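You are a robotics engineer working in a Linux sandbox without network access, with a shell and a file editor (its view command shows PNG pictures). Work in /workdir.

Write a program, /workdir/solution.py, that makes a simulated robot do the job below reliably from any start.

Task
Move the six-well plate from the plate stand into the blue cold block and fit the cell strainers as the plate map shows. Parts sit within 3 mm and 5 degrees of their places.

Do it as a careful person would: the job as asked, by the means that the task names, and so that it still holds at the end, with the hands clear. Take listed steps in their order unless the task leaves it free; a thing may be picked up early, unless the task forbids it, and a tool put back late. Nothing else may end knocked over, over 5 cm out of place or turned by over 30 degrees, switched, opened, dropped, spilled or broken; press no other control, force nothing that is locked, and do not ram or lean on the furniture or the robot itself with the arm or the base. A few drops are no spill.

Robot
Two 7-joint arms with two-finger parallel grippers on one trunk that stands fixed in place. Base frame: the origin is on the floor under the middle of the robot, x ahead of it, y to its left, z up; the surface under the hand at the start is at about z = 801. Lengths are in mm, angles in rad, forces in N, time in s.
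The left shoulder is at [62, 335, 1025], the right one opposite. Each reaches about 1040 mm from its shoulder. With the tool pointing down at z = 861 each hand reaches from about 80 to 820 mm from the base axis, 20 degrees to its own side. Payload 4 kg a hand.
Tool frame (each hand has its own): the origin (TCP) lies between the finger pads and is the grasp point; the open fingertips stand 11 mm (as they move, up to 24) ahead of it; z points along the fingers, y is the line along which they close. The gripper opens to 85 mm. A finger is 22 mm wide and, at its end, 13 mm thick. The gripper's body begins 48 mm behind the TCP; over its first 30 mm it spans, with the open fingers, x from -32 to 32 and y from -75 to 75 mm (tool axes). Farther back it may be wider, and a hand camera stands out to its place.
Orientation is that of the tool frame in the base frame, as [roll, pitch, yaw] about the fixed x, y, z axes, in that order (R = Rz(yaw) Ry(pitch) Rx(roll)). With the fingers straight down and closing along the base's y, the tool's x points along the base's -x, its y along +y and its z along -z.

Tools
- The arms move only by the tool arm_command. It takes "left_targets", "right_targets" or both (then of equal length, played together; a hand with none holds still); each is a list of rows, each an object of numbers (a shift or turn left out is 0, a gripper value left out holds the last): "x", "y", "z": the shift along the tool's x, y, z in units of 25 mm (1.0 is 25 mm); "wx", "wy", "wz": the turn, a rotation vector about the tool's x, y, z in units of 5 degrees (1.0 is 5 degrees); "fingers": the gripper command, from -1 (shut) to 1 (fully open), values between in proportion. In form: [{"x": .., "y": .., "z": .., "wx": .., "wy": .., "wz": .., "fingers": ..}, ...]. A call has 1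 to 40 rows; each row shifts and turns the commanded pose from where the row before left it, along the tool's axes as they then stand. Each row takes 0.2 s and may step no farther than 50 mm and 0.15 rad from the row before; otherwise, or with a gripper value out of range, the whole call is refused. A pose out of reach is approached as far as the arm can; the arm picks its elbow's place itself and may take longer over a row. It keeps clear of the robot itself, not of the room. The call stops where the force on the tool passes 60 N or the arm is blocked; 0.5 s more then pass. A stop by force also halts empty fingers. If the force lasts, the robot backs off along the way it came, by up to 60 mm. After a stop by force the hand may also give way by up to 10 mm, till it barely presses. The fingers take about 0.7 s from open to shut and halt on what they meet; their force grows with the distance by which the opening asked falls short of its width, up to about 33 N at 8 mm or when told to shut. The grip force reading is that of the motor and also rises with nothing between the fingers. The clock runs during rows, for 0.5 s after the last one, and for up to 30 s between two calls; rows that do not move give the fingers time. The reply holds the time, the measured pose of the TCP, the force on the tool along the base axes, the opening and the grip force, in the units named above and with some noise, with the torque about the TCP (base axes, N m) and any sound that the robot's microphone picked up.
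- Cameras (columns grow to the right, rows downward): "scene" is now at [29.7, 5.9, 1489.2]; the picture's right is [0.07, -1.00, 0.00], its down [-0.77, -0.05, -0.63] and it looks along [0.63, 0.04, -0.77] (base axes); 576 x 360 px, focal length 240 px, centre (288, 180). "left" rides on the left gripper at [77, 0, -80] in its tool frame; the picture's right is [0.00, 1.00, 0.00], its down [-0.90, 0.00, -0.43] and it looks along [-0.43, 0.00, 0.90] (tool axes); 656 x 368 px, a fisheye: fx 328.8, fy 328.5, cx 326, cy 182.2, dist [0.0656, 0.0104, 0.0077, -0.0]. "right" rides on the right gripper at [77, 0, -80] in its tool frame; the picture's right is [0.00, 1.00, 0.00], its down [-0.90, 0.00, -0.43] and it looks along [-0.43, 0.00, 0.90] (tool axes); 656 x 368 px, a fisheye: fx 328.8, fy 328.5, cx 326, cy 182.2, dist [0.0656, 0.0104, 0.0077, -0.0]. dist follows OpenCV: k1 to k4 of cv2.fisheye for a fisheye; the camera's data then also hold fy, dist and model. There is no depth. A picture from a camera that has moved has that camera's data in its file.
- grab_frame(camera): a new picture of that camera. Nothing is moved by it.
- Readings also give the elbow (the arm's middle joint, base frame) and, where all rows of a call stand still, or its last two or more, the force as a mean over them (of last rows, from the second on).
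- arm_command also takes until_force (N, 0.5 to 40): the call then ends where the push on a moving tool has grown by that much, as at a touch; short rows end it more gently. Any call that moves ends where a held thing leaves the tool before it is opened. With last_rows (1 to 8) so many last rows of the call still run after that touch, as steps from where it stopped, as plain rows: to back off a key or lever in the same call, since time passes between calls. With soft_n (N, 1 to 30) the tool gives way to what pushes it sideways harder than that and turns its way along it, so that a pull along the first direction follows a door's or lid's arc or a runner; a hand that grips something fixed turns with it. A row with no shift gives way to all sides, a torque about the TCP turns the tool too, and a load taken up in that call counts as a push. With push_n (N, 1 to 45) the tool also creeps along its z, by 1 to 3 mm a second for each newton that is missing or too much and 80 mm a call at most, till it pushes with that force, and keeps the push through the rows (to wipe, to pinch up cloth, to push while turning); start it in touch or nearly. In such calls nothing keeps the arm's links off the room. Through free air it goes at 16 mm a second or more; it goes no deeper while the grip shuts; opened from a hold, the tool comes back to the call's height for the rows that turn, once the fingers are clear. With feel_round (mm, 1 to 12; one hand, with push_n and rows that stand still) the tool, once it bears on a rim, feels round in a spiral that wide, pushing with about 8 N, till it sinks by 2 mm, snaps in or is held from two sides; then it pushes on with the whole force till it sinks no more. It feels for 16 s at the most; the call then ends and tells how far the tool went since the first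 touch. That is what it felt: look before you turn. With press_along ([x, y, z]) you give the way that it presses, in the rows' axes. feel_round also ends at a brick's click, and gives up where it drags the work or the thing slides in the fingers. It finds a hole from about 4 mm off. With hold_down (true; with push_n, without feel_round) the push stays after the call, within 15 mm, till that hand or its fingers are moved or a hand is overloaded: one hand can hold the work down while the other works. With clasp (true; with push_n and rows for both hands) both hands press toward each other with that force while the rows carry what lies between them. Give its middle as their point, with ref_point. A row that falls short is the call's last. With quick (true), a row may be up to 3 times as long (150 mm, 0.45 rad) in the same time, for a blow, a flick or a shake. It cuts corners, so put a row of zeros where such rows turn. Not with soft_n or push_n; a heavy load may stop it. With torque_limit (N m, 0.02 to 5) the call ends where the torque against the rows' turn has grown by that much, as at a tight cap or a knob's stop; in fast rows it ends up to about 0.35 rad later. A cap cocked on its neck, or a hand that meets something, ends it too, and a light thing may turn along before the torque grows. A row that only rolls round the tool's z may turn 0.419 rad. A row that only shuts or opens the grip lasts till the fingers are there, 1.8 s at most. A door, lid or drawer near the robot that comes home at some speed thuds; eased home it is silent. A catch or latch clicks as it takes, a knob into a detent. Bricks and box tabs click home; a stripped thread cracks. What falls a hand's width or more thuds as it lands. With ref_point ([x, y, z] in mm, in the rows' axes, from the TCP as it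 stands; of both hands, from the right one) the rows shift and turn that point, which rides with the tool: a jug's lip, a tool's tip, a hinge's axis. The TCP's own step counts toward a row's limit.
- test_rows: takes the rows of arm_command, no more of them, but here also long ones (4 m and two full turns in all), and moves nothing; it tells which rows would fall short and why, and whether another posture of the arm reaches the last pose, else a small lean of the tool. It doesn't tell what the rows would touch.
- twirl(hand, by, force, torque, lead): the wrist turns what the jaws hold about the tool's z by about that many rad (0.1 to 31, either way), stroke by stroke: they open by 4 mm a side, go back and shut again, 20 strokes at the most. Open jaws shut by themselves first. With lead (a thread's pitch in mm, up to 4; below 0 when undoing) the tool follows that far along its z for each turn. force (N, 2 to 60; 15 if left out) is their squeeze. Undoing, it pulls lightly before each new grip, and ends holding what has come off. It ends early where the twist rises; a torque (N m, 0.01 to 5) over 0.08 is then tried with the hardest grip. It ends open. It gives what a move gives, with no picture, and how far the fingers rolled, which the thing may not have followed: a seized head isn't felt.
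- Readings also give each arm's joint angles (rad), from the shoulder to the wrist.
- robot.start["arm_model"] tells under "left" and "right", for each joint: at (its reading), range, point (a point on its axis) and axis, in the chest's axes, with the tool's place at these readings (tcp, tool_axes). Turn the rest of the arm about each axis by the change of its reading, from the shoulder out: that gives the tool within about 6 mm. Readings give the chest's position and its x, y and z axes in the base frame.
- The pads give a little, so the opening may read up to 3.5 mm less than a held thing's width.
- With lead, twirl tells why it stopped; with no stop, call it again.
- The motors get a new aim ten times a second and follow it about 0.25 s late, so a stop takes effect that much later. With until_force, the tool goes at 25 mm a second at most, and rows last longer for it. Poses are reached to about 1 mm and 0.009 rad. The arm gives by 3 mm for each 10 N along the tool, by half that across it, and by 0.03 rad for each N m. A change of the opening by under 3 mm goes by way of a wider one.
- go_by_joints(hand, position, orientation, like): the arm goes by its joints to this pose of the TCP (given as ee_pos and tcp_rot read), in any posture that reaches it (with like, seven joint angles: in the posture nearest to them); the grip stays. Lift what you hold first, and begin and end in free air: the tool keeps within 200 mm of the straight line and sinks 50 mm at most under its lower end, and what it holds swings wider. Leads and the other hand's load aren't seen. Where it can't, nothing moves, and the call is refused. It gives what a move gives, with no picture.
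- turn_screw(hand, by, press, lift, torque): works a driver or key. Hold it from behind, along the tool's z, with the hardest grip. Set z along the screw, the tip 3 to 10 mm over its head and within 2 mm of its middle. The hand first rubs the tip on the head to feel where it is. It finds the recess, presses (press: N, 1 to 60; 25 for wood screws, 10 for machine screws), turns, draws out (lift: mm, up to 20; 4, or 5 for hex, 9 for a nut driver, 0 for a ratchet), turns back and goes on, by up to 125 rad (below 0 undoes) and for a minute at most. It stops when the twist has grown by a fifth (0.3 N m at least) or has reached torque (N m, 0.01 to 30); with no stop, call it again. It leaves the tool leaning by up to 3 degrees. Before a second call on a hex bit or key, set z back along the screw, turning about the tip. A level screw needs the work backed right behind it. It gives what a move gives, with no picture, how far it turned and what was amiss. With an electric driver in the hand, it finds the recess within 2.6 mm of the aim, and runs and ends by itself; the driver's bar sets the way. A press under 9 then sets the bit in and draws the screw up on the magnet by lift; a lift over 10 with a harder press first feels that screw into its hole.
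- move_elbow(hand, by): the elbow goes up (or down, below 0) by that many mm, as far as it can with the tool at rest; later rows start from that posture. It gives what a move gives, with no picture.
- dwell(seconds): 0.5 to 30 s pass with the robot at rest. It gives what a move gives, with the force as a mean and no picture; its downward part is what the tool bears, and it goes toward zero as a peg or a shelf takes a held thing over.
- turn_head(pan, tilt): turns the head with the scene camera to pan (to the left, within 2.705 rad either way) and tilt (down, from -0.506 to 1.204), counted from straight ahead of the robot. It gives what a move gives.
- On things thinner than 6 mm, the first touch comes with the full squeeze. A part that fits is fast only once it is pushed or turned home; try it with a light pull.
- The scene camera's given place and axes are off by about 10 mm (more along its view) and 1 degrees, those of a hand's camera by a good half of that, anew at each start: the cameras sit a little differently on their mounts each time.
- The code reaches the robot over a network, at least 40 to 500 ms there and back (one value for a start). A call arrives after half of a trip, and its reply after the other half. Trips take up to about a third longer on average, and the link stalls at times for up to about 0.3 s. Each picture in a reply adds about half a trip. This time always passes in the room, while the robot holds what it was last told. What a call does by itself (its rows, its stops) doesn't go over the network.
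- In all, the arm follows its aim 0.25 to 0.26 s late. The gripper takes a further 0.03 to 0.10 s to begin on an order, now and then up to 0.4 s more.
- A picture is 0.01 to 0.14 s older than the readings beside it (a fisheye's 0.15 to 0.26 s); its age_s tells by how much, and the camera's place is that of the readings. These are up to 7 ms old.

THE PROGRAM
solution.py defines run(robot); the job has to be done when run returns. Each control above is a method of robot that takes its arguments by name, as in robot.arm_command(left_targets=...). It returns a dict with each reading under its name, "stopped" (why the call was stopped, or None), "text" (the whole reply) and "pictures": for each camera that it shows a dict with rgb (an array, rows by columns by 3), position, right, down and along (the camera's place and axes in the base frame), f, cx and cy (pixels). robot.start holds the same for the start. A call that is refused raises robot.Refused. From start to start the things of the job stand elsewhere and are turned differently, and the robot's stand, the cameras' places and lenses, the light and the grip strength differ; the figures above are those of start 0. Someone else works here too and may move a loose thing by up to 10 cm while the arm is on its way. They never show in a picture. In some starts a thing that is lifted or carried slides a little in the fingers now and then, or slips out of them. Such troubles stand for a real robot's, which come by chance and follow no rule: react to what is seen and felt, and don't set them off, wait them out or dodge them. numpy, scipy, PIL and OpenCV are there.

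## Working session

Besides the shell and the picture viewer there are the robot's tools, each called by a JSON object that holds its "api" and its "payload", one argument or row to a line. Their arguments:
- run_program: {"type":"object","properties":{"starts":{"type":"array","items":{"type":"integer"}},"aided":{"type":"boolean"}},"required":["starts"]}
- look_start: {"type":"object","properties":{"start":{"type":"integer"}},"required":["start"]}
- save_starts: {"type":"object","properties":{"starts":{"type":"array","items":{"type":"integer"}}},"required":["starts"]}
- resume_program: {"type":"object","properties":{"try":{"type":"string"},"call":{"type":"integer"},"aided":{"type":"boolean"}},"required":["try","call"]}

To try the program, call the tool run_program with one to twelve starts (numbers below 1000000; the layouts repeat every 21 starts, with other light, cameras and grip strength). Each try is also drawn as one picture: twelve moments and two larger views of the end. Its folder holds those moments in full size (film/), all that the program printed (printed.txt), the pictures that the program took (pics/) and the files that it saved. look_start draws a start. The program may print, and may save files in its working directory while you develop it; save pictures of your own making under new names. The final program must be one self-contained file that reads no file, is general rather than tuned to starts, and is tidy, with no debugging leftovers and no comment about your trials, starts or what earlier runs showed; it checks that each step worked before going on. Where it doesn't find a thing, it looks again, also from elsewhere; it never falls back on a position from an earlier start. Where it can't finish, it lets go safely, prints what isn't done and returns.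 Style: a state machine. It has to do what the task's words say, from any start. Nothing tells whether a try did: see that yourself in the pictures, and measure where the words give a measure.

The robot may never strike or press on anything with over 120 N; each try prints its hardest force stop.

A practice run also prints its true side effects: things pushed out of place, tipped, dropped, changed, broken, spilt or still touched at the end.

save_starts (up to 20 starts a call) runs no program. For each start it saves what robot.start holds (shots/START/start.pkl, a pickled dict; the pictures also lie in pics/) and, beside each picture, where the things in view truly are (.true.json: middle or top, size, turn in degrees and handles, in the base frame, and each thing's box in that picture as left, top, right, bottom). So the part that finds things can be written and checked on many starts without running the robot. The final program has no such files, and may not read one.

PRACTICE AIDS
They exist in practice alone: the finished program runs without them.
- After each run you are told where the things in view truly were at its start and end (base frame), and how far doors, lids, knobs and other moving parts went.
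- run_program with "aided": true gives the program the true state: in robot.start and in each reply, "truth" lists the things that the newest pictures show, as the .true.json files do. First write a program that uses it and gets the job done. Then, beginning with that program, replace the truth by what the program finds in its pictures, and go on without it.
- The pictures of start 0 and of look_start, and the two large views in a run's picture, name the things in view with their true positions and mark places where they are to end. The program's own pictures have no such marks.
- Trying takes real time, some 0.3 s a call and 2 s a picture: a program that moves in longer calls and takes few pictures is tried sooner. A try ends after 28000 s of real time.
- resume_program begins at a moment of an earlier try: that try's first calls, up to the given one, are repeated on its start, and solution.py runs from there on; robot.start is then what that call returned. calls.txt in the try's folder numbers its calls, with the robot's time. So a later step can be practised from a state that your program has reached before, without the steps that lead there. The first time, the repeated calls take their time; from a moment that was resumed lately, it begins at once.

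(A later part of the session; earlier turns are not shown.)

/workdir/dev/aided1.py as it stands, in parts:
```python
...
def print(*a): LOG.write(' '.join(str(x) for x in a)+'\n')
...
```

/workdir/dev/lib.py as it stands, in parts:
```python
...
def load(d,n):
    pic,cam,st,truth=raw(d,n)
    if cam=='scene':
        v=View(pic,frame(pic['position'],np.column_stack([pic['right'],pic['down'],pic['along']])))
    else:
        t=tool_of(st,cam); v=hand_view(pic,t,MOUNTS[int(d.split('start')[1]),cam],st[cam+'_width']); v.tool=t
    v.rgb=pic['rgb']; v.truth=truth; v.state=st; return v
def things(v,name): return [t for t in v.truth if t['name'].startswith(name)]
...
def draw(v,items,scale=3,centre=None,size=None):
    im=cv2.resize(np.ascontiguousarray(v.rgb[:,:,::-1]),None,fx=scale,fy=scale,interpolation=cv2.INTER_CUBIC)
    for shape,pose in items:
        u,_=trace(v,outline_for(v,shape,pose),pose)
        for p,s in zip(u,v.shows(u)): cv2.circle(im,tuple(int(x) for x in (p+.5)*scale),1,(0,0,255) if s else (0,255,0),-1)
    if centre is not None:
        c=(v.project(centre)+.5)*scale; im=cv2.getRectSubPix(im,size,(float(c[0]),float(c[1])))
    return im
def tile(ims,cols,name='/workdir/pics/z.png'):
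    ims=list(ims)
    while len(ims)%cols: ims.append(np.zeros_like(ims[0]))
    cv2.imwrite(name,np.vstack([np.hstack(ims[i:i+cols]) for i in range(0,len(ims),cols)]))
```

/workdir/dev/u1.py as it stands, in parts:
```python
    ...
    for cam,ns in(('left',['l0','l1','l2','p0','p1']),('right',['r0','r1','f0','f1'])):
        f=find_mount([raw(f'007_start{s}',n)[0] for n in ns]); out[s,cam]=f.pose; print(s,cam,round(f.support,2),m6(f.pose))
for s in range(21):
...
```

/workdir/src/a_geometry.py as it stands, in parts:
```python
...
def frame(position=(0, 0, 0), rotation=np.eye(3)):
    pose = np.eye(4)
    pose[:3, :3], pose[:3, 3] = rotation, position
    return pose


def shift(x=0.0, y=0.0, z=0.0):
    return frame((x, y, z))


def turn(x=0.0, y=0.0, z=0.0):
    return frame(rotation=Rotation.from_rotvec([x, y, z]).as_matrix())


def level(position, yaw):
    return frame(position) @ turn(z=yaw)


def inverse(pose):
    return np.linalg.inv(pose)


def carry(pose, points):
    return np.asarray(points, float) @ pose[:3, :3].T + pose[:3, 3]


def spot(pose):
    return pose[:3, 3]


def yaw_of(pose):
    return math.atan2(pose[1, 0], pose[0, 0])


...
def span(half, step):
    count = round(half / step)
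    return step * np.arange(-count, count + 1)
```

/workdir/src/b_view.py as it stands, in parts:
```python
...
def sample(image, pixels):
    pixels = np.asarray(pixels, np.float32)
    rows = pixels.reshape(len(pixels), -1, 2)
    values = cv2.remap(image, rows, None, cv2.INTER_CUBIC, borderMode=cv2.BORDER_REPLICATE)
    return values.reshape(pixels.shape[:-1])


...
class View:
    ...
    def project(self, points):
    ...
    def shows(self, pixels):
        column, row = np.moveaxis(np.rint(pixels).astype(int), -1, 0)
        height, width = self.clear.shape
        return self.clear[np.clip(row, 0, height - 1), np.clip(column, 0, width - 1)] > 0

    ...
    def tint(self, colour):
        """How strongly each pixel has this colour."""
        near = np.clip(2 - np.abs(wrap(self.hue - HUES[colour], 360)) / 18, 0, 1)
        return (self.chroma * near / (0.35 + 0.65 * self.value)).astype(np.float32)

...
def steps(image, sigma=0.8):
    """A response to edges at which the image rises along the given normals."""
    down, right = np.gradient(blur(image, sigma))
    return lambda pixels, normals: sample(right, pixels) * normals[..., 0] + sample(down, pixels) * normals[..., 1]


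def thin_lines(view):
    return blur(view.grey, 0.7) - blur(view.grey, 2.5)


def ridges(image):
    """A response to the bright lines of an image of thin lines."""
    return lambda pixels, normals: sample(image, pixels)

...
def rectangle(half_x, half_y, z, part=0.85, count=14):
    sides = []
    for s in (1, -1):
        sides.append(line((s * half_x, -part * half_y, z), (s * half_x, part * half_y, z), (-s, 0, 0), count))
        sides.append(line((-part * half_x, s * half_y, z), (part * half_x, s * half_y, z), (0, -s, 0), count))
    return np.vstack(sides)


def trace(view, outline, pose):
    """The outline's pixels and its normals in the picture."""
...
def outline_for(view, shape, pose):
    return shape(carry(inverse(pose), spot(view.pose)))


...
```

```bash
cd /workdir/src && cat > c_things.py <<'E'

# ------------------------------------------------------------------------------------------- the block and plate


WELLS = [(row, column) for row in (1, -1) for column in (1, 0, -1)]


def well_offset(well):
    """Rows count from near (-1) to far (1), columns from right (-1) to left (1)."""
    return np.array([well[0] * WELL_PITCH / 2, well[1] * WELL_PITCH, 0.0])


def circle(count):
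    return np.arange(count) * 2 * math.pi / count


BLOCK_EDGES = rectangle(*BLOCK_HALF, -0.5, 0.92, 24)
PLATE_TOP = np.vstack([arc(18.0, 0, circle(24), middle=well_offset(well)[:2]) for well in WELLS]
                      + [rectangle(40.1, 61.2, -0.3)])
PLATE_LINES = np.vstack([PLATE_TOP, rectangle(42.1, 63.5, -8.3), rectangle(42.2, 63.3, -19.7)]
                        + [arc(17.35, -17, circle(12), middle=well_offset(well)[:2]) for well in WELLS])


def match_plan(view, image, middle, half, step, paint, yaws):
    """The level pose round middle at which a pattern, painted as a function of x and y, fits the image best."""
    plan, points = view.plan(image, middle, half + 96, step)
    offsets = span(96, step)
    cells = np.stack(np.broadcast_arrays(offsets[:, None], offsets[None, :], 0.0), -1)
    best = Fit(level(middle, yaws[0]), -math.inf)
    for yaw in yaws:
        local = carry(turn(z=-yaw), cells)
        pattern = paint(local[..., 0], local[..., 1]).astype(np.float32)
        scores = cv2.matchTemplate(plan, pattern / pattern[pattern > 0].sum(), cv2.TM_CCORR)
        _, score, _, (column, row) = cv2.minMaxLoc(scores)
        if score > best.support:
            best = Fit(level(points[row + len(offsets) // 2, column + len(offsets) // 2], yaw), score)
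    return best


def paint_block(x, y):
    outside = np.maximum(np.abs(x) - BLOCK_HALF[0], np.abs(y) - BLOCK_HALF[1])
    return np.select([outside < -12, outside < 0, outside < 8], [0.25, 1.0, -2.0], 0.0)


def paint_plate(x, y):
    rims = np.min([np.abs(np.hypot(x - a, y - b) - 18) for a, b, _ in map(well_offset, WELLS)], axis=0)
    gap = np.minimum(rims, np.abs(np.maximum(np.abs(x) - 40.1, np.abs(y) - 61.2)))
    return np.exp(-gap ** 2 / 3)


def sight_block(view, middle, half, yaws):
    blue = np.clip(view.tint('blue') / 0.3, 0, 1)
    return match_plan(view, blue, middle, half, 2.5, paint_block, yaws)


def fit_block(views, guess, rise=0.3):
    return fit([(view, steps(view.tint('blue'))) for view in views], lambda eye: BLOCK_EDGES, guess,
               (8, 8, rise, 1e-4, 1e-4, 0.1), (12, 6, 3, 2), 0.03)


def sight_plate(view, middle, half, yaws):
    lines = np.clip(thin_lines(view) / 0.06, -1, 1)
    return match_plan(view, lines, middle, half, 1.25, paint_plate, yaws)


def fit_plate(views, guess, spread, reaches=(4, 3, 2, 1.5)):
    return fit([(view, ridges(thin_lines(view))) for view in views], lambda eye: PLATE_LINES, guess, spread,
               reaches, 0.02)

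E
cd ../dev && cat > u2.py <<'E'
from lib import *
def true_pose(v,name,z):
    t=things(v,name)[0]; return level((*t['centre'][:2],z),math.radians(t['yaw']+90))
def err(p,t):
    d=inverse(t)@p; return np.r_[spot(d),np.degrees(Rotation.from_matrix(d[:3,:3]).as_rotvec())]
if __name__=='__main__':
  ims=[]
  for s in (1,6,10,19):
    d=f'007_start{s}'; T=true_pose(load(d,'l2'),'cold',815)
    for n in('s0','s1','l0','l1','l2','g6','g7','g11','r1','k0d','k2d','k3d','k4d','k5d','f0','f1'):
        v=load(d,n); t=time.time()
        g=sight_block(v,np.array([450,0,815.]),350,span(1.5,0.1)) if n[0] in 'sl' else sight_block(v,spot(T)+(30,-20,0),120,yaw_of(T)+0.05+span(0.6,0.1))
        f=fit_block([v],g.pose)
        print(s,n,round(g.support,2),err(g.pose,T)[[0,1,5]],round(f.support,2),err(f.pose,T)[[0,1,2,5]],round(time.time()-t,1))
        if s==6 and n in('l2','g6','k4d','f0'): ims.append(draw(v,[(lambda e:BLOCK_EDGES,f.pose)],2,spot(f.pose),(760,560)))
    f=fit_block([load(d,'l1'),load(d,'l2')],T,5); print('  both',f.support,err(f.pose,T))
  tile(ims,2)
E
python u2.py
```

```text
1 s0 0.62 [  6.72 -10.96   0.84] 0.76 [  6.17 -12.59  -0.01  -0.01] 0.3
1 s1 0.55 [ 4.95 -9.19  0.84] 0.57 [  5.05 -12.87  -0.02  -1.18] 0.3
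1 l0 0.64 [4.95 4.95 0.84] 0.58 [2.63 3.39 0.22 0.93] 0.3
1 l1 0.78 [-0.35 -0.35  0.84] 0.61 [-0.27 -0.29 -0.76  0.19] 0.2
1 l2 0.79 [-0.35 -0.35  0.84] 0.59 [-0.42 -0.13 -1.45  0.1 ] 0.2
1 g6 0.58 [ 0.    0.   -2.86] 0.53 [-0.46 -0.13 -1.32  0.28] 0.2
1 g7 0.5 [0.   0.   2.86] 0.55 [-0.68  0.07 -1.53  0.17] 0.2
1 g11 0.51 [0.   0.   2.86] 0.58 [-0.46 -0.12 -1.18  0.17] 0.1
1 r1 0.61 [-0.   -3.54  2.86] 0.67 [-0.88 -1.48 -0.44  0.27] 0.2
1 k0d 0.46 [0.   0.   2.86] 0.38 [-0.37 -0.27 -0.14  0.15] 0.1
1 k2d 0.31 [ -0.   -17.68  -2.86] 0.45 [  0.18 -33.46  -0.95   0.09] 0.2
1 k3d 0.33 [ 5.3   1.77 -2.86] 0.43 [ 2.46 -0.34 -0.23  0.17] 0.1
1 k4d 0.23 [ 1.77  5.3  -2.86] 0.5 [ 0.16  0.5  -0.07  0.03] 0.3
1 k5d 0.22 [ 1.77 -1.77  2.86] 0.62 [ 0.29 -0.27 -0.07  0.38] 0.2
1 f0 0.4 [0.   0.   2.86] 0.6 [-0.54  0.14 -1.38  0.16] 0.1
1 f1 0.42 [ 0.    0.   -2.86] 0.64 [-0.47 -0.01 -1.03  0.09] 0.2
  both 0.609375 [-0.37 -0.21 -1.74  0.   -0.    0.1 ]
6 s0 0.66 [ 2.47 16.62  0.84] 0.72 [ 1.58 16.42 -0.02  0.36] 0.2
6 s1 0.6 [-1.06 16.62  0.84] 0.64 [ 1.04 16.74 -0.04 -0.01] 0.2
6 l0 0.66 [2.47 2.47 0.84] 0.59 [1.5  1.92 0.29 0.49] 0.4
6 l1 0.76 [0.71 0.71 0.84] 0.62 [ 0.08 -0.31 -0.77  0.08] 0.3
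6 l2 0.77 [-1.06 -1.06  0.84] 0.61 [-0.45 -0.23 -1.2   0.08] 0.3
6 g6 0.59 [ 0.    0.   -2.86] 0.6 [-0.22 -0.31 -1.22  0.24] 0.1
6 g7 0.48 [0.   0.   2.86] 0.43 [-0.74  1.81 -1.26  0.27] 0.3
6 g11 0.53 [0.   0.   2.86] 0.59 [-0.59 -0.31 -0.92  0.08] 0.1
6 r1 0.6 [ 0.   -3.54  2.86] 0.68 [-0.49 -2.13 -0.17  0.06] 0.2
6 k0d 0.46 [0.   0.   2.86] 0.49 [-0.25 -0.48 -0.14  0.07] 0.2
6 k2d 0.32 [ 0.    0.   -2.86] 0.61 [ 0.22  0.01 -0.19  0.03] 0.2
6 k3d 0.34 [ 5.3  -1.77  2.86] 0.54 [ 2.15 -0.13 -0.14  0.09] 0.2
6 k4d 0.23 [ 1.77  5.3  -2.86] 0.61 [-0.21  0.14 -0.    0.14] 0.2
6 k5d 0.22 [ 1.77 -5.3   2.86] 0.55 [-0.07 -0.64 -0.02  0.35] 0.1
6 f0 0.4 [0.   0.   2.86] 0.62 [-0.63 -0.29 -1.14  0.06] 0.1
6 f1 0.38 [0.   0.   2.86] 0.62 [-0.34 -0.25 -0.78  0.07] 0.1
  both 0.609375 [-0.29 -0.28 -1.32  0.    0.    0.07]
10 s0 0.62 [ 4.95 12.02  0.84] 0.69 [ 4.6  10.92  0.01  0.95] 0.3
10 s1 0.57 [ 1.41 15.56  0.84] 0.58 [ 3.86 11.43 -0.04  0.34] 0.3
10 l0 0.64 [3.18 3.18 0.84] 0.57 [2.33 2.12 0.29 0.16] 0.3
10 l1 0.78 [1.41 1.41 0.84] 0.66 [ 0.59  0.58 -0.73  0.15] 0.3
10 l2 0.79 [-0.35 -0.35  0.84] 0.58 [ 0.02  0.21 -1.29  0.02] 0.2
10 g6 0.56 [0.   0.   2.86] 0.6 [ 0.53  0.16 -1.45  0.1 ] 0.2
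10 g7 0.5 [ 0.    0.   -2.86] 0.58 [ 0.    0.17 -1.36  0.05] 0.1
10 g11 0.52 [ 0.    0.   -2.86] 0.59 [ 0.05  0.42 -1.44  0.05] 0.2
10 r1 0.62 [ 1.77 -1.77  2.86] 0.69 [ 1.22 -0.83 -0.43  0.31] 0.1
10 k0d 0.47 [ 1.77  1.77 -2.86] 0.33 [ 0.33  0.32 -0.36  0.1 ] 0.1
10 k2d 0.33 [ -0.   -21.21  -2.86] 0.45 [  0.35 -25.57  -0.93   0.11] 0.1
10 k3d 0.32 [ 5.3   1.77 -2.86] 0.56 [ 2.7   0.52 -0.83  0.04] 0.2
10 k4d 0.19 [ 1.77  5.3  -2.86] 0.61 [ 0.32  0.78 -0.02 -0.08] 0.3
10 k5d 0.2 [ 1.77 -1.77  2.86] 0.61 [ 0.59 -0.28 -0.09  0.07] 0.3
10 f0 0.41 [ 0.    0.   -2.86] 0.61 [ 0.37  0.33 -1.38 -0.03] 0.1
10 f1 0.41 [ 0.    0.   -2.86] 0.62 [ 0.58  0.25 -0.94 -0.11] 0.2
  both 0.6145833333333334 [ 0.14  0.28 -1.5  -0.    0.    0.05]
19 s0 0.7 [-12.5   2.5   0. ] 0.52 [-12.98   1.7   -0.12   0.57] 0.4
19 s1 0.62 [-15.    2.5   0. ] 0.54 [-12.84   2.77  -0.12   0.53] 0.4
19 l0 0.51 [5.  2.5 0. ] 0.54 [2.   1.32 0.22 0.06] 0.4
19 l1 0.77 [0. 0. 0.] 0.61 [ 0.07 -0.02 -0.9   0.06] 0.2
19 l2 0.81 [0. 0. 0.] 0.6 [-0.38  0.13 -1.49  0.12] 0.3
19 g6 0.55 [0.   0.   2.86] 0.52 [-0.08 -0.02 -1.2   0.11] 0.2
19 g7 0.49 [0.   0.   2.86] 0.51 [-0.57 -0.18 -1.36  0.22] 0.1
19 g11 0.51 [ 0.    0.   -2.86] 0.59 [-0.38  0.06 -1.15  0.07] 0.1
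19 r1 0.6 [ 0.   -2.5   2.86] 0.69 [ 0.54 -1.68 -0.36  0.11] 0.2
19 k0d 0.44 [2.5  0.   2.86] 0.34 [ 0.06 -0.75 -0.09 -0.02] 0.2
19 k2d 0.27 [ 2.5  17.5  -2.86] 0.64 [ 0.3  16.71 -0.87 -0.3 ] 0.2
19 k3d 0.31 [5.   0.   2.86] 0.51 [ 2.27 -0.11 -0.2  -0.01] 0.1
19 k4d 0.22 [ 2.5   2.5  -2.86] 0.57 [ 0.05  0.48 -0.06  0.  ] 0.2
19 k5d 0.21 [ 2.5  -5.   -2.86] 0.66 [ 0.33 -0.49 -0.17  0.12] 0.2
19 f0 0.39 [0.   0.   2.86] 0.58 [-0.22 -0.12 -1.28  0.1 ] 0.2
19 f1 0.41 [0.   0.   2.86] 0.62 [ 0.47  0.03 -1.06  0.12] 0.2
  both 0.6041666666666666 [-0.21  0.07 -1.68  0.   -0.    0.1 ]
```

View /workdir/pics/z.png

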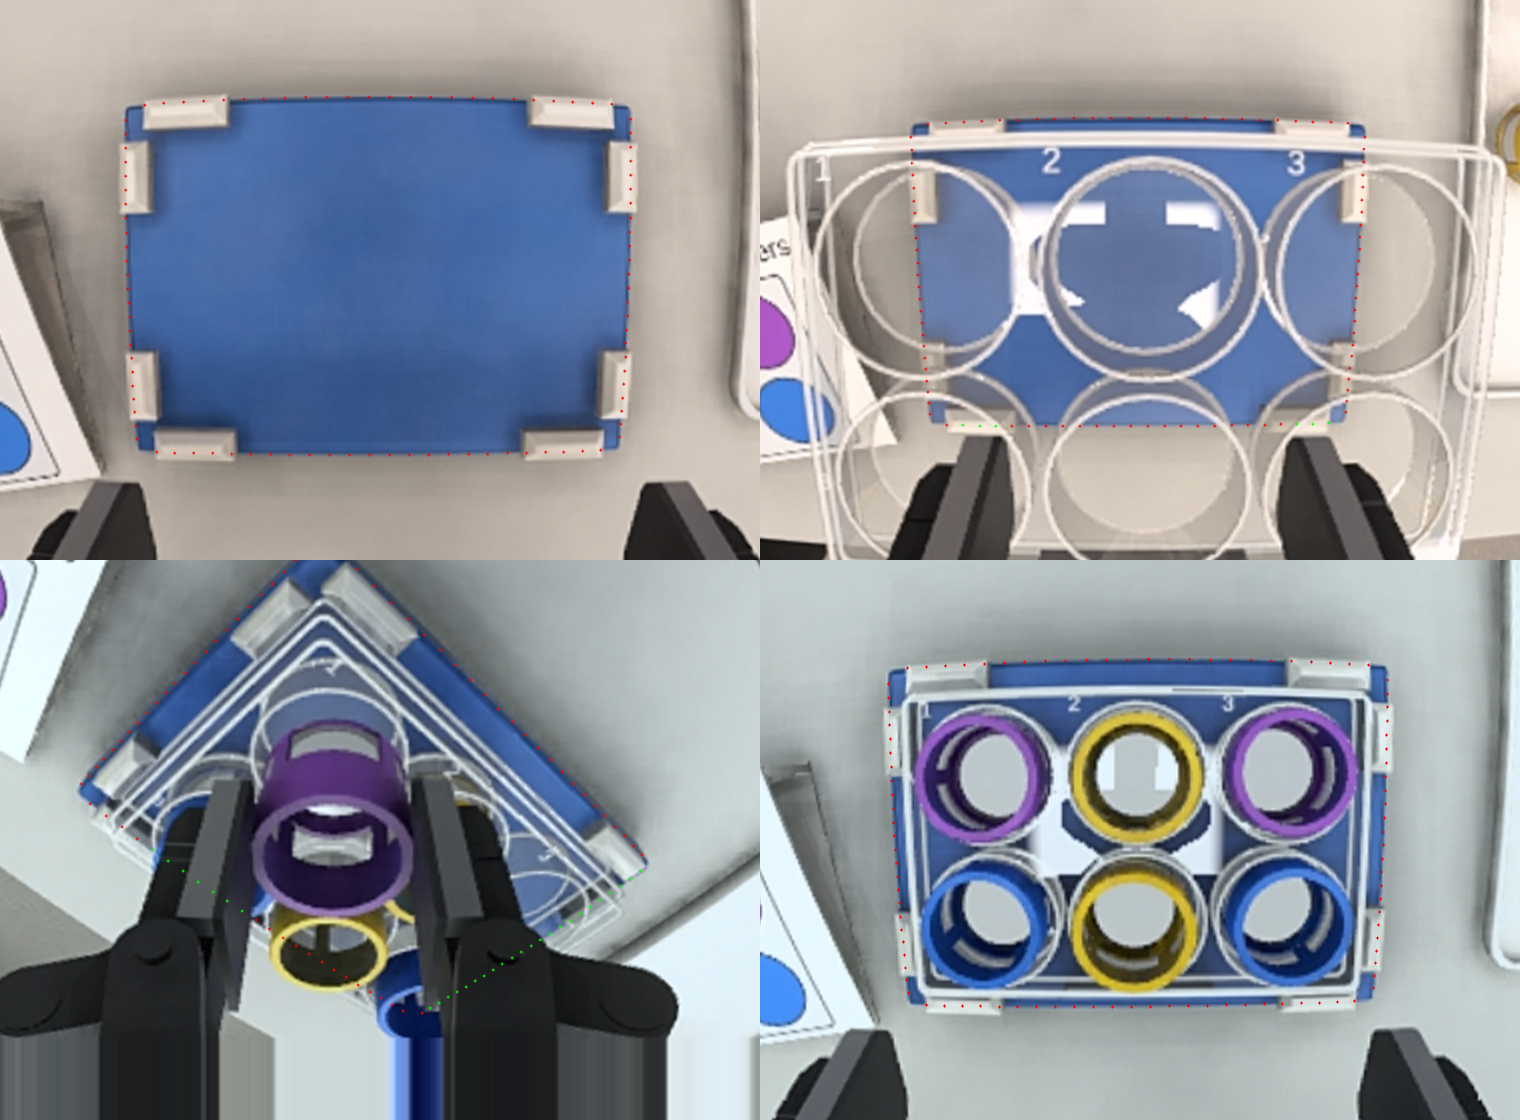

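```bash
cd /workdir/src && python - <<'E'
s=open('c_things.py').read()
s=s.replace("""BLOCK_EDGES = rectangle(*BLOCK_HALF, -0.5, 0.92, 24)
""","""def block_edges(eye):
    \"\"\"The block's silhouette between its corner guides: the lower edge of a side that faces the eye, else the upper.\"\"\"
    edges = rectangle(*BLOCK_HALF, -2.0, 0.95, 40)
    along = np.abs((edges[:, 0] * edges[:, 1]).sum(1)) - edges[:, 1] @ (*BLOCK_HALF, 0)
    edges = edges[(along > -7) | (along < -36)]
    edges[((eye - edges[:, 0]) * edges[:, 2]).sum(1) < 0, 0, 2] = 2 - BLOCK_HEIGHT
    return edges


""")
s=s.replace("lambda eye: BLOCK_EDGES","block_edges")
open('c_things.py','w').write(s)
E
cd ../dev && sed -i 's/lambda e:BLOCK_EDGES/block_edges/' u2.py && python u2.py | awk '/^1 |^19 |both/' | cut -c1-90; cat > u3.py <<'E'
from u2 import *
ims=[]
for s in (1,6,10,19):
    d=f'007_start{s}'; T=true_pose(load(d,'p1'),'six',1068.6); a=yaw_of(T)
    for n in('s0','s1','p0','p1','p2','g1'):
        v=load(d,n); t=time.time()
        g=sight_plate(v,np.array([750,300,1068.6]),250,a+0.03+span(0.6,0.075))
        f=fit_plate([v],g.pose,(3,3,1,.002,.002,.05))
        print(s,n,round(g.support,2),err(g.pose,T)[[0,1,5]],round(f.support,2),err(f.pose,T),round(time.time()-t,1))
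    f=fit_plate([load(d,n) for n in('p0','p1','p2')],T@shift(1,1,1),(3,3,5,.03,.03,.05)); print('   all',round(f.support,2),err(f.pose,T))
    T=true_pose(load(d,'g11'),'six',835.3)
    for n in('g11','r1','k0d','k1d','k2d','k3d','k4d','k5d','f0'):
        v=load(d,n); f=fit_plate([v],T@shift(1,-1,0),(2,2,1,.002,.002,.02)); print(s,n,round(f.support,2),err(f.pose,T), round(fit_plate([v],T@shift(12,-19,0),(2,2,1,.002,.002,.02)).support,2))
E
python u3.py
```

```text
1 s0 0.62 [  6.72 -10.96   0.84] 0.91 [  8.49 -19.17  -0.1    0.59] 0.3
1 s1 0.55 [ 4.95 -9.19  0.84] 0.61 [  8.96 -19.61  -0.02  -0.18] 0.3
1 l0 0.64 [4.95 4.95 0.84] 0.57 [ 0.05 -3.19 -0.23 -0.09] 0.4
1 l1 0.78 [-0.35 -0.35  0.84] 1.0 [-0.27 -0.43 -0.17  0.07] 0.3
1 l2 0.79 [-0.35 -0.35  0.84] 1.0 [-0.4  -0.12 -0.23  0.09] 0.2
1 g6 0.58 [ 0.    0.   -2.86] 0.88 [-0.49 -0.06 -0.4   0.12] 0.1
1 g7 0.5 [0.   0.   2.86] 0.89 [-0.68  0.07 -0.31  0.14] 0.2
1 g11 0.51 [0.   0.   2.86] 1.0 [-0.54 -0.13  0.05  0.16] 0.1
1 r1 0.61 [-0.   -3.54  2.86] 0.85 [-0.96  2.25 -0.41  0.29] 0.1
1 k0d 0.46 [0.   0.   2.86] 0.57 [-0.38  0.   -0.    0.12] 0.3
1 k2d 0.31 [ -0.   -17.68  -2.86] 0.46 [  0.2  -17.74   0.22   0.06] 0.1
1 k3d 0.33 [ 5.3   1.77 -2.86] 0.39 [-1.38  0.02  0.34  0.11] 0.1
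1 k4d 0.23 [ 1.77  5.3  -2.86] 0.36 [-1.71  9.12 -0.01  0.07] 0.1
1 k5d 0.22 [ 1.77 -1.77  2.86] 0.69 [-2.23  1.43 -0.04  0.38] 0.1
1 f0 0.4 [0.   0.   2.86] 1.0 [-0.55  0.12 -0.18  0.14] 0.1
1 f1 0.42 [ 0.    0.   -2.86] 1.0 [-0.55 -0.05 -0.51  0.02] 0.1
  both 1.0 [-0.36 -0.22 -0.24  0.    0.    0.09]
  both 1.0 [-0.3  -0.27  0.16  0.    0.    0.11]
  both 1.0 [ 0.12  0.27 -0.02 -0.    0.    0.06]
19 s0 0.7 [-12.5   2.5   0. ] 0.54 [-8.43  2.49 -0.14  0.36] 0.4
19 s1 0.62 [-15.    2.5   0. ] 0.61 [-17.45   3.9   -0.08  -1.13] 0.4
19 l0 0.51 [5.  2.5 0. ] 0.94 [-1.04 -1.56 -0.18  0.02] 0.4
19 l1 0.77 [0. 0. 0.] 1.0 [ 0.16 -0.17 -0.36  0.08] 0.3
19 l2 0.81 [0. 0. 0.] 1.0 [-0.35  0.14 -0.32  0.14] 0.3
19 g6 0.55 [0.   0.   2.86] 0.86 [-0.23  0.01 -0.5   0.17] 0.1
19 g7 0.49 [0.   0.   2.86] 0.91 [-0.51 -0.16 -0.25  0.23] 0.1
19 g11 0.51 [ 0.    0.   -2.86] 0.97 [-0.43  0.08  0.07 -0.02] 0.1
19 r1 0.6 [ 0.   -2.5   2.86] 0.85 [ 0.33  2.01 -0.59  0.1 ] 0.1
19 k0d 0.44 [2.5  0.   2.86] 0.72 [-0.35 -0.21 -0.92 -0.02] 0.2
19 k2d 0.27 [ 2.5  17.5  -2.86] 0.66 [ 0.31 18.29  0.32 -0.22] 0.1
19 k3d 0.31 [5.   0.   2.86] 0.63 [-0.86 -0.02  0.89  0.08] 0.2
19 k4d 0.22 [ 2.5   2.5  -2.86] 0.66 [-1.6  -1.43 -0.04 -0.01] 0.2
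19 k5d 0.21 [ 2.5  -5.   -2.86] 0.68 [-1.62  0.99 -0.08  0.2 ] 0.2
19 f0 0.39 [0.   0.   2.86] 1.0 [-0.23 -0.13 -0.12  0.06] 0.1
19 f1 0.41 [0.   0.   2.86] 1.0 [ 0.44  0.07 -0.56  0.11] 0.1
  both 1.0 [-0.21  0.07 -0.25  0.    0.    0.12]
1 s0 0.61 [ 12.55 -21.04   1.72] 0.57 [ 12.85 -21.84   0.39  -0.02   0.01  -0.3 ] 0.6
1 s1 0.43 [-20.15  -6.01   1.72] 0.4 [-18.31  -9.12  -0.21   0.04   0.03  -0.43] 0.6
1 p0 0.54 [-0.71  1.06  1.72] 0.79 [-0.26  0.51 -0.4   0.01  0.04  0.19] 0.5
1 p1 0.33 [0.18 0.18 1.72] 0.87 [ 0.06  0.15 -0.15 -0.04  0.06  0.2 ] 0.5
1 p2 0.14 [0.18 0.18 1.72] 0.85 [-0.1   0.31 -0.21 -0.02  0.05  0.15] 0.5
1 g1 0.08 [ -35.18 -158.92  -24.06] 0.16 [ -35.83 -159.46    0.05   -0.03    0.03  -24.27] 0.7
   all 0.85 [-0.    0.3  -0.32 -0.09  0.06  0.14]
1 g11 0.86 [ 0.39  0.05 -0.19 -0.06  0.08  0.21] 0.14
1 r1 0.78 [-0.36  0.75 -1.18 -0.03  0.05  0.22] 0.19
1 k0d 0.77 [0.68 0.23 0.32 0.07 0.1  0.15] 0.15
1 k1d 0.82 [-0.35  0.73  0.11 -0.    0.09  0.63] 0.13
1 k2d 0.63 [-0.73 -0.15  0.3   0.02  0.01  0.27] 0.15
1 k3d 0.71 [-0.75  0.1   0.12  0.02  0.07  0.18] 0.15
1 k4d 0.58 [-0.33 -0.04  0.29 -0.02  0.04  0.32] 0.17
1 k5d 0.61 [-0.19  0.17  0.28  0.    0.09  0.26] 0.18
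1 f0 0.68 [-0.56  0.3  -0.02 -0.06  0.04  0.29] 0.11
6 s0 0.38 [ 134.7  -296.63    1.72] 0.35 [ 136.73 -298.06    0.82   -0.03   -0.01   -0.16] 0.6
6 s1 0.37 [ 134.7  -296.63    1.72] 0.34 [ 136.64 -297.62    0.79   -0.03   -0.01   -0.4 ] 0.6
6 p0 0.47 [-0.53 -0.53  1.72] 0.83 [-0.03 -0.03  0.1  -0.03  0.02  0.19] 0.5
6 p1 0.28 [-0.53 -0.53  1.72] 0.91 [-0.29  0.02 -0.2  -0.03 -0.07  0.19] 0.5
6 p2 0.1 [-1.41  0.35  1.72] 0.86 [-0.4   0.37 -0.18 -0.02 -0.14  0.27] 0.6
6 g1 0.08 [-0.53 -0.53  1.72] 0.77 [-0.41 -0.03  0.05 -0.12 -0.06  0.21] 0.5
   all 0.86 [-0.54  0.18  0.22 -0.08 -0.02  0.21]
6 g11 0.88 [ 0.04 -0.23 -0.14 -0.01  0.    0.03] 0.1
6 r1 0.88 [-0.09 -0.15 -0.15 -0.08  0.01  0.  ] 0.29
6 k0d 0.85 [ 0.07 -0.1   0.33  0.    0.01  0.02] 0.15
6 k1d 0.77 [ 0.52 -0.36  0.36  0.01  0.1  -0.19] 0.15
6 k2d 0.7 [ 1.36 -0.57 -0.05  0.09 -0.03 -0.01] 0.12
6 k3d 0.73 [ 0.82 -0.33 -0.01 -0.02  0.1   0.02] 0.15
6 k4d 0.59 [ 0.34 -0.54  0.42 -0.03  0.07 -0.04] 0.17
6 k5d 0.59 [ 0.46 -0.57  0.25 -0.01  0.05 -0.09] 0.21
6 f0 0.73 [ 0.24 -0.43  0.04 -0.02  0.01 -0.12] 0.15
10 s0 0.42 [ 9.19 12.73  1.72] 0.49 [ 9.34 11.94  0.22 -0.01  0.02 -0.13] 0.4
10 s1 0.41 [ -52.68 -383.25  -32.66] 0.34 [ -47.75 -382.24    0.77    0.02   -0.02  -35.75] 0.5
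10 p0 0.54 [0.35 0.35 1.72] 0.83 [-0.17  0.36  0.23 -0.04 -0.06  0.25] 0.5
10 p1 0.32 [-0.53 -0.53  1.72] 0.89 [-0.41 -0.27  0.07  0.03 -0.06  0.08] 0.5
10 p2 0.16 [-0.53 -0.53  1.72] 0.84 [-0.3  -0.1  -0.03 -0.07 -0.13  0.13] 0.5
10 g1 0.08 [ -30.58 -161.4   -32.66] 0.19 [ -30.72 -161.67    0.2     0.03    0.08  -32.36] 0.7
   all 0.84 [-0.38 -0.07  0.15 -0.14 -0.11  0.07]
10 g11 0.87 [-0.12 -0.24 -0.34 -0.03  0.01  0.29] 0.11
10 r1 0.84 [ 0.45  0.25 -1.07 -0.04 -0.01  0.4 ] 0.25
10 k0d 0.78 [ 0.03  0.01  0.02  0.08 -0.06  0.29] 0.16
10 k1d 0.8 [-0.98  0.01 -0.21 -0.04  0.01  0.39] 0.14
10 k2d 0.62 [-0.76  0.23 -0.   -0.05 -0.08  0.29] 0.13
10 k3d 0.68 [-0.81  0.47 -0.1   0.05  0.07  0.28] 0.13
10 k4d 0.59 [-0.53 -0.51 -0.08  0.03  0.02  0.05] 0.16
10 k5d 0.61 [ 0.05  0.15  0.14 -0.01  0.02 -0.01] 0.2
10 f0 0.74 [ 0.08  0.48 -0.2  -0.03  0.   -0.01] 0.14
19 s0 0.44 [-41.75  -3.75   1.72] 0.6 [-39.3   -3.07  -0.86  -0.02   0.14   1.34] 0.5
19 s1 0.4 [88.25 72.5   1.72] 0.24 [85.01 78.13 -0.24  0.01  0.01  1.96] 0.6
19 p0 0.64 [-0.5   0.    1.72] 0.78 [-0.2   0.09  0.09 -0.04 -0.02  0.17] 0.6
19 p1 0.35 [-0.5   0.    1.72] 0.87 [ 0.15  0.3   0.01 -0.02  0.01  0.17] 0.5
19 p2 0.21 [-0.5   0.    1.72] 0.87 [ 0.03  0.11 -0.14 -0.07 -0.01  0.15] 0.5
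19 g1 0.1 [-0.5   0.    1.72] 0.62 [-0.19  0.56 -0.02 -0.09 -0.09  0.26] 0.6
   all 0.83 [ 0.02  0.19  0.01 -0.11  0.01  0.13]
19 g11 0.87 [ 0.28 -0.24 -0.33 -0.04  0.07  0.05] 0.09
19 r1 0.84 [ 0.6   0.13 -0.9  -0.04 -0.03 -0.1 ] 0.23
19 k0d 0.76 [ 0.52 -0.45 -0.18  0.02 -0.11 -0.07] 0.17
19 k1d 0.75 [ 0.78 -0.5  -0.21  0.   -0.01 -0.04] 0.19
19 k2d 0.63 [-0.23 -0.6  -0.11 -0.07  0.02 -0.52] 0.11
19 k3d 0.7 [ 0.02 -0.71 -0.08 -0.03  0.05 -0.54] 0.13
19 k4d 0.54 [-0.93 -1.84 -0.48  0.06  0.01  0.09] 0.19
19 k5d 0.53 [-0.72 -1.96 -0.19 -0.02  0.01 -0.04] 0.14
19 f0 0.71 [-0.73 -1.26 -0.08 -0.02  0.02  0.26] 0.14
```

```bash
cd /workdir/src && sed -i 's/0, 2\] = 2 - BLOCK_HEIGHT/0, 2] = -9.0/' c_things.py && cd ../dev && cat > u4.py <<'E'
from u2 import *
def colour_of(v,top):
    u=v.project(top+arc(14,0,circle(24))[:,0]); return max(HUES,key=lambda c:sample(v.tint(c),u).mean())
def shape(q):
    ro,ri,dc,rc,rb,db,rf,df=q
    def f(eye):
        a=math.atan2(eye[1],eye[0]); near=a+span(1.0,0.125); far=near+math.pi
        return np.vstack([arc(ro,-.3,a+math.pi+span(1.5,1.5/8),-1),arc(ri,0,near,1),arc(rc,-dc,near,1),arc(ri,-dc,far,1),arc(rb,-db,near,-1),arc(rf,-df,a+math.pi+span(.6,.075),1)])
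    def g(eye):
        o=f(eye); o[34:51,2]=(0,0,1); return o
    return g
data=[]
for s in (1,6,10,19):
    d=f'007_start{s}'
    for k in range(6):
        V=[load(d,f'k{k}{x}') for x in 'ab']
        t=min(things(V[1],'cell'),key=lambda t:np.linalg.norm(t['centre']-spot(V[1].tool))); top=np.r_[t['centre'][:2],829 if t['centre'][2]<816 else 833]
        c=colour_of(V[0],top); data.append((s,k,c,top,[(v,steps(v.tint(c))) for v in V]))
if __name__=='__main__':
  q=np.array([15.5,12.7,13,15.5,14.8,29,10.5,26])
  ims=[draw(d[4][1][0],[(shape(q),frame(d[3]))],4,d[3]-(0,0,12),(480,480)) for d in data[::4]]
  poses=[frame(d[3]) for d in data]
  for it in range(4):
    poses=[fit(d[4],shape(q),p,(2,2,2,1e-4,1e-4,1e-4),(4,2),0.03).pose for d,p in zip(data,poses)]
    obs=[]
    for d,p in zip(data,poses):
        for v,r in d[4]:
            o=outline_for(v,shape(q),p); u,n=trace(v,o,p); off=span(3,.25); pr=r(u[:,None]+n[:,None]*off[:,None],n[:,None]); k=pr.argmax(1)
            obs.append((v,p,(k>0)&(k<len(off)-1)&(pr.max(1)>.03)&v.shows(u),u+n*off[k,None],n))
    def res(q): return np.array([np.where(ok,((v.project(carry(p,outline_for(v,shape(q),p)[:,0]))-e)*n).sum(1),np.nan) for v,p,ok,e,n in obs])
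    q=least_squares(lambda y:np.r_[np.nan_to_num(res(y)).ravel(),(y-q)*.3,(y[0]-15.5)*20,(y[5]-29)*20],q,loss='cauchy',f_scale=.5).x
    r=res(q).reshape(len(obs),6,17); E=np.array([spot(p)-d[3] for d,p in zip(data,poses)])
    print(q,np.nanmedian(np.abs(r),(0,2)),np.isfinite(r).mean((0,2)),E.mean(0),E.std(0))
  ims+=[draw(d[4][1][0],[(shape(q),p)],4,d[3]-(0,0,12),(480,480)) for d,p in list(zip(data,poses))[::4]]
  tile([ims[i] for i in (0,1,2,6,7,8,9,10,11)],3)
E
python u4.py
```

```text
[15.42 13.01 11.89 16.08 15.69 25.58 12.06 27.87] [0.14 0.29 0.56 0.4  0.27 0.37] [1.   0.98 0.85 0.89 0.98 1.  ] [-0.04  0.05  0.44] [0.52 0.36 0.54]
[15.44 13.03 11.89 16.16 15.83 25.31 12.03 27.8 ] [0.21 0.28 0.58 0.28 0.23 0.27] [1.   0.98 0.89 0.88 0.99 1.  ] [-0.16  0.01  0.19] [0.44 0.34 0.29]
[15.46 13.05 11.91 16.19 15.89 25.24 11.97 27.71] [0.22 0.29 0.56 0.27 0.25 0.27] [1.   0.98 0.89 0.88 0.99 1.  ] [-0.26 -0.03  0.01] [0.45 0.33 0.28]
[15.47 13.07 11.94 16.2  15.92 25.22 11.9  27.59] [0.23 0.28 0.54 0.25 0.29 0.27] [1.   0.98 0.89 0.88 0.99 1.  ] [-0.34 -0.06 -0.12] [0.45 0.33 0.28]
```

View /workdir/pics/z.png

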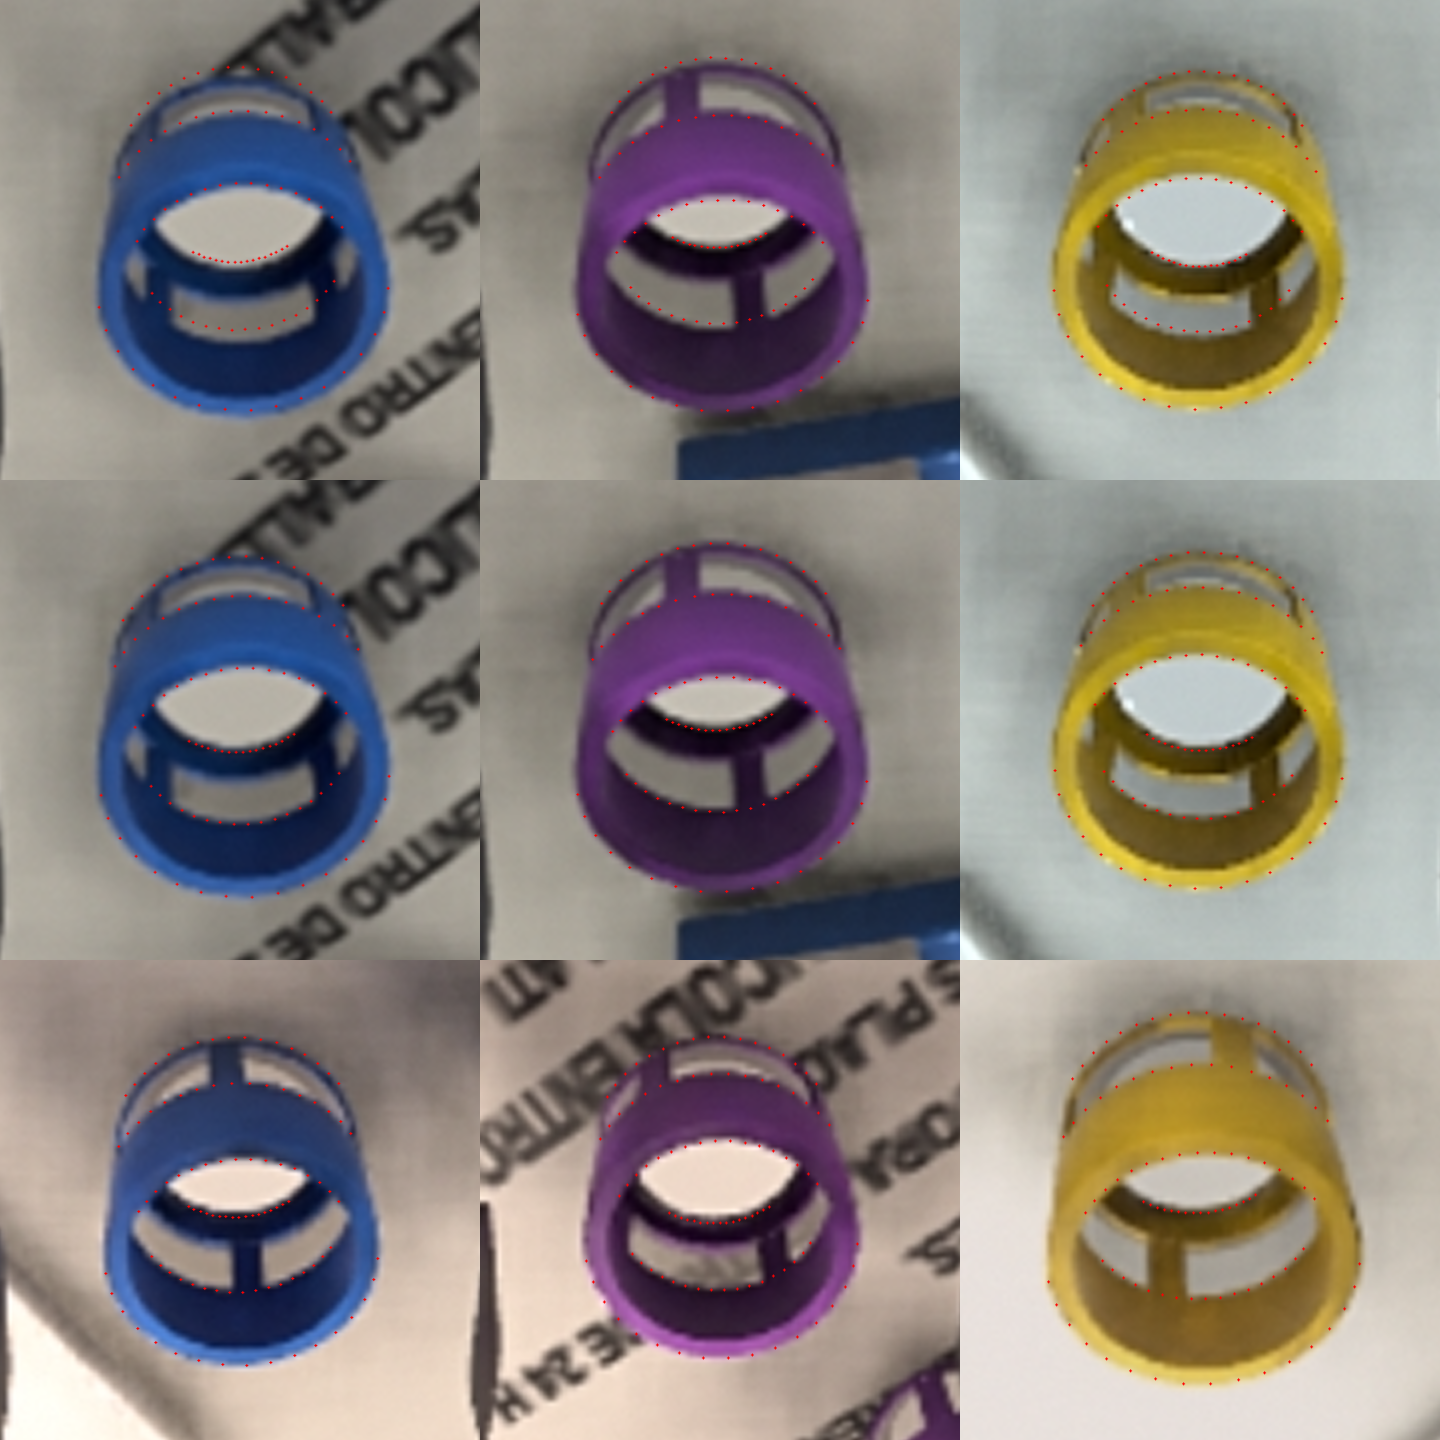

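```bash
cd /workdir/dev && cat > u5.py <<'E'
from u2 import *
def colour_of(v,top):
    u=v.project(top+arc(14,0,circle(24))[:,0]); return max(HUES,key=lambda c:sample(v.tint(c),u).mean())
def meets_colour(eye,points):
    ways=points-eye; ways/=np.linalg.norm(ways,axis=1,keepdims=True)
    along=points[:,None]+ways[:,None]*span(42,0.6)[:,None]
    r,z=np.hypot(along[...,0],along[...,1]),along[...,2]
    frame_=((r>13)&(r<15.5)&(z<0)&(z>-12.5))|((r>12)&(r<14.5)&(z<-23.5)&(z>-29))
    solid=frame_|((r<12)&(z<-27.6)&(z>-29))
    return frame_[np.arange(len(points)),solid.argmax(1)]
SG=[(-1,-1),(1,-1),(-1,1),(1,1),(-1,1),(1,1),(1,-1),(-1,-1)]
def edges(q):
    o=[]
    for (r,z),(a,b) in zip(q.reshape(-1,2),SG):
        e=arc(r,z,circle(40),a); e[:,2,2]=b; o.append(e)
    return np.vstack(o)
q0=np.array([15.5,0,13,0,15.5,-12.5,13,-12.5,14.5,-29,12,-27.6,12,-23.5,14.5,-23.5])
def vis(eye):
    e=edges(q0); return meets_colour(eye,e[:,0]+.4*e[:,2])&~meets_colour(eye,e[:,0]-.6*e[:,2])
data=[]
for s in (1,6,10,19):
    d=f'007_start{s}'
    for n in ['l2','g11']+[f'k{k}{x}' for k in range(6) for x in 'ab']:
        v=load(d,n)
        for t in things(v,'cell'):
            if t['centre'][2]>825: continue
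            top=np.r_[t['centre'][:2],829 if t['centre'][2]<816 else 833]
            if np.linalg.norm(top-spot(v.pose))>240 or not v.shows(v.project(top+edges(q0)[:,0])).all(): continue
            data.append((v,steps(v.tint(colour_of(v,top))),top))
print(len(data)); q=q0.copy()
for it in range(4):
    poses=[fit([(v,r)],lambda eye:edges(q)[vis(eye)],frame(top),(1,1,.1,1e-4,1e-4,1e-4),(4,2),0.03).pose for v,r,top in data]
    obs=[]
    for (v,r,top),p in zip(data,poses):
        u,n=trace(v,edges(q),p); off=span(2.5,.25); pr=r(u[:,None]+n[:,None]*off[:,None],n[:,None]); k=pr.argmax(1)
        w=vis(carry(inverse(p),spot(v.pose)))
        obs.append((v,p,w&(k>0)&(k<len(off)-1)&(pr.max(1)>.03),u+n*off[k,None],n,w))
    def res(q):
        X=edges(q)[:,0]; return np.array([np.where(ok,((v.project(carry(p,X))-e)*n).sum(1),np.nan) for v,p,ok,e,n,w in obs])
    q=least_squares(lambda y:np.r_[np.nan_to_num(res(y)).ravel(),(y-q)*.3],q,loss='cauchy',f_scale=.5).x
    r=res(q).reshape(len(obs),8,40); E=np.array([spot(p)-d[2] for d,p in zip(data,poses)])
    print(q,np.nanmedian(np.abs(r),(0,2)),np.isfinite(r).sum((0,2))/np.array([o[5] for o in obs]).reshape(-1,8,40).sum((0,2)),E.mean(0),E.std(0))
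E
python u5.py
```

```text
81
[ 15.6   -0.35  12.93   0.05  15.54 -13.48  13.97 -13.25  15.43 -26.12  12.02 -27.54  11.84 -25.93  15.29 -25.15] [0.17 0.17 0.33 0.22 0.28 0.35 0.54 0.44] [1.   0.96 0.93 0.89 0.92 0.94 0.21 0.82] [-0.14 -0.    0.  ] [0.43 0.34 0.03]
[ 15.6   -0.35  12.92   0.1   15.53 -13.5   14.01 -13.28  15.59 -25.77  12.04 -27.55  11.98 -27.19  15.51 -25.51] [0.24 0.2  0.27 0.21 0.25 0.28 0.42 0.39] [1.   0.96 0.95 0.86 0.99 0.95 0.53 0.87] [-0.13  0.01  0.02] [0.43 0.33 0.03]
[ 15.61  -0.35  12.93   0.14  15.53 -13.5   14.03 -13.3   15.59 -25.75  12.03 -27.52  12.63 -26.66  15.53 -25.53] [0.25 0.24 0.25 0.23 0.25 0.27 0.69 0.47] [1.   0.96 0.94 0.85 0.99 0.95 0.77 0.87] [-0.13  0.01  0.  ] [0.42 0.33 0.04]
[ 15.61  -0.34  12.93   0.15  15.52 -13.53  14.04 -13.32  15.59 -25.77  12.03 -27.51  13.7  -25.08  15.53 -25.54] [0.25 0.23 0.26 0.24 0.25 0.26 0.47 0.49] [1.   0.96 0.94 0.85 0.99 0.95 0.83 0.87] [-0.12  0.01  0.  ] [0.42 0.33 0.03]
```

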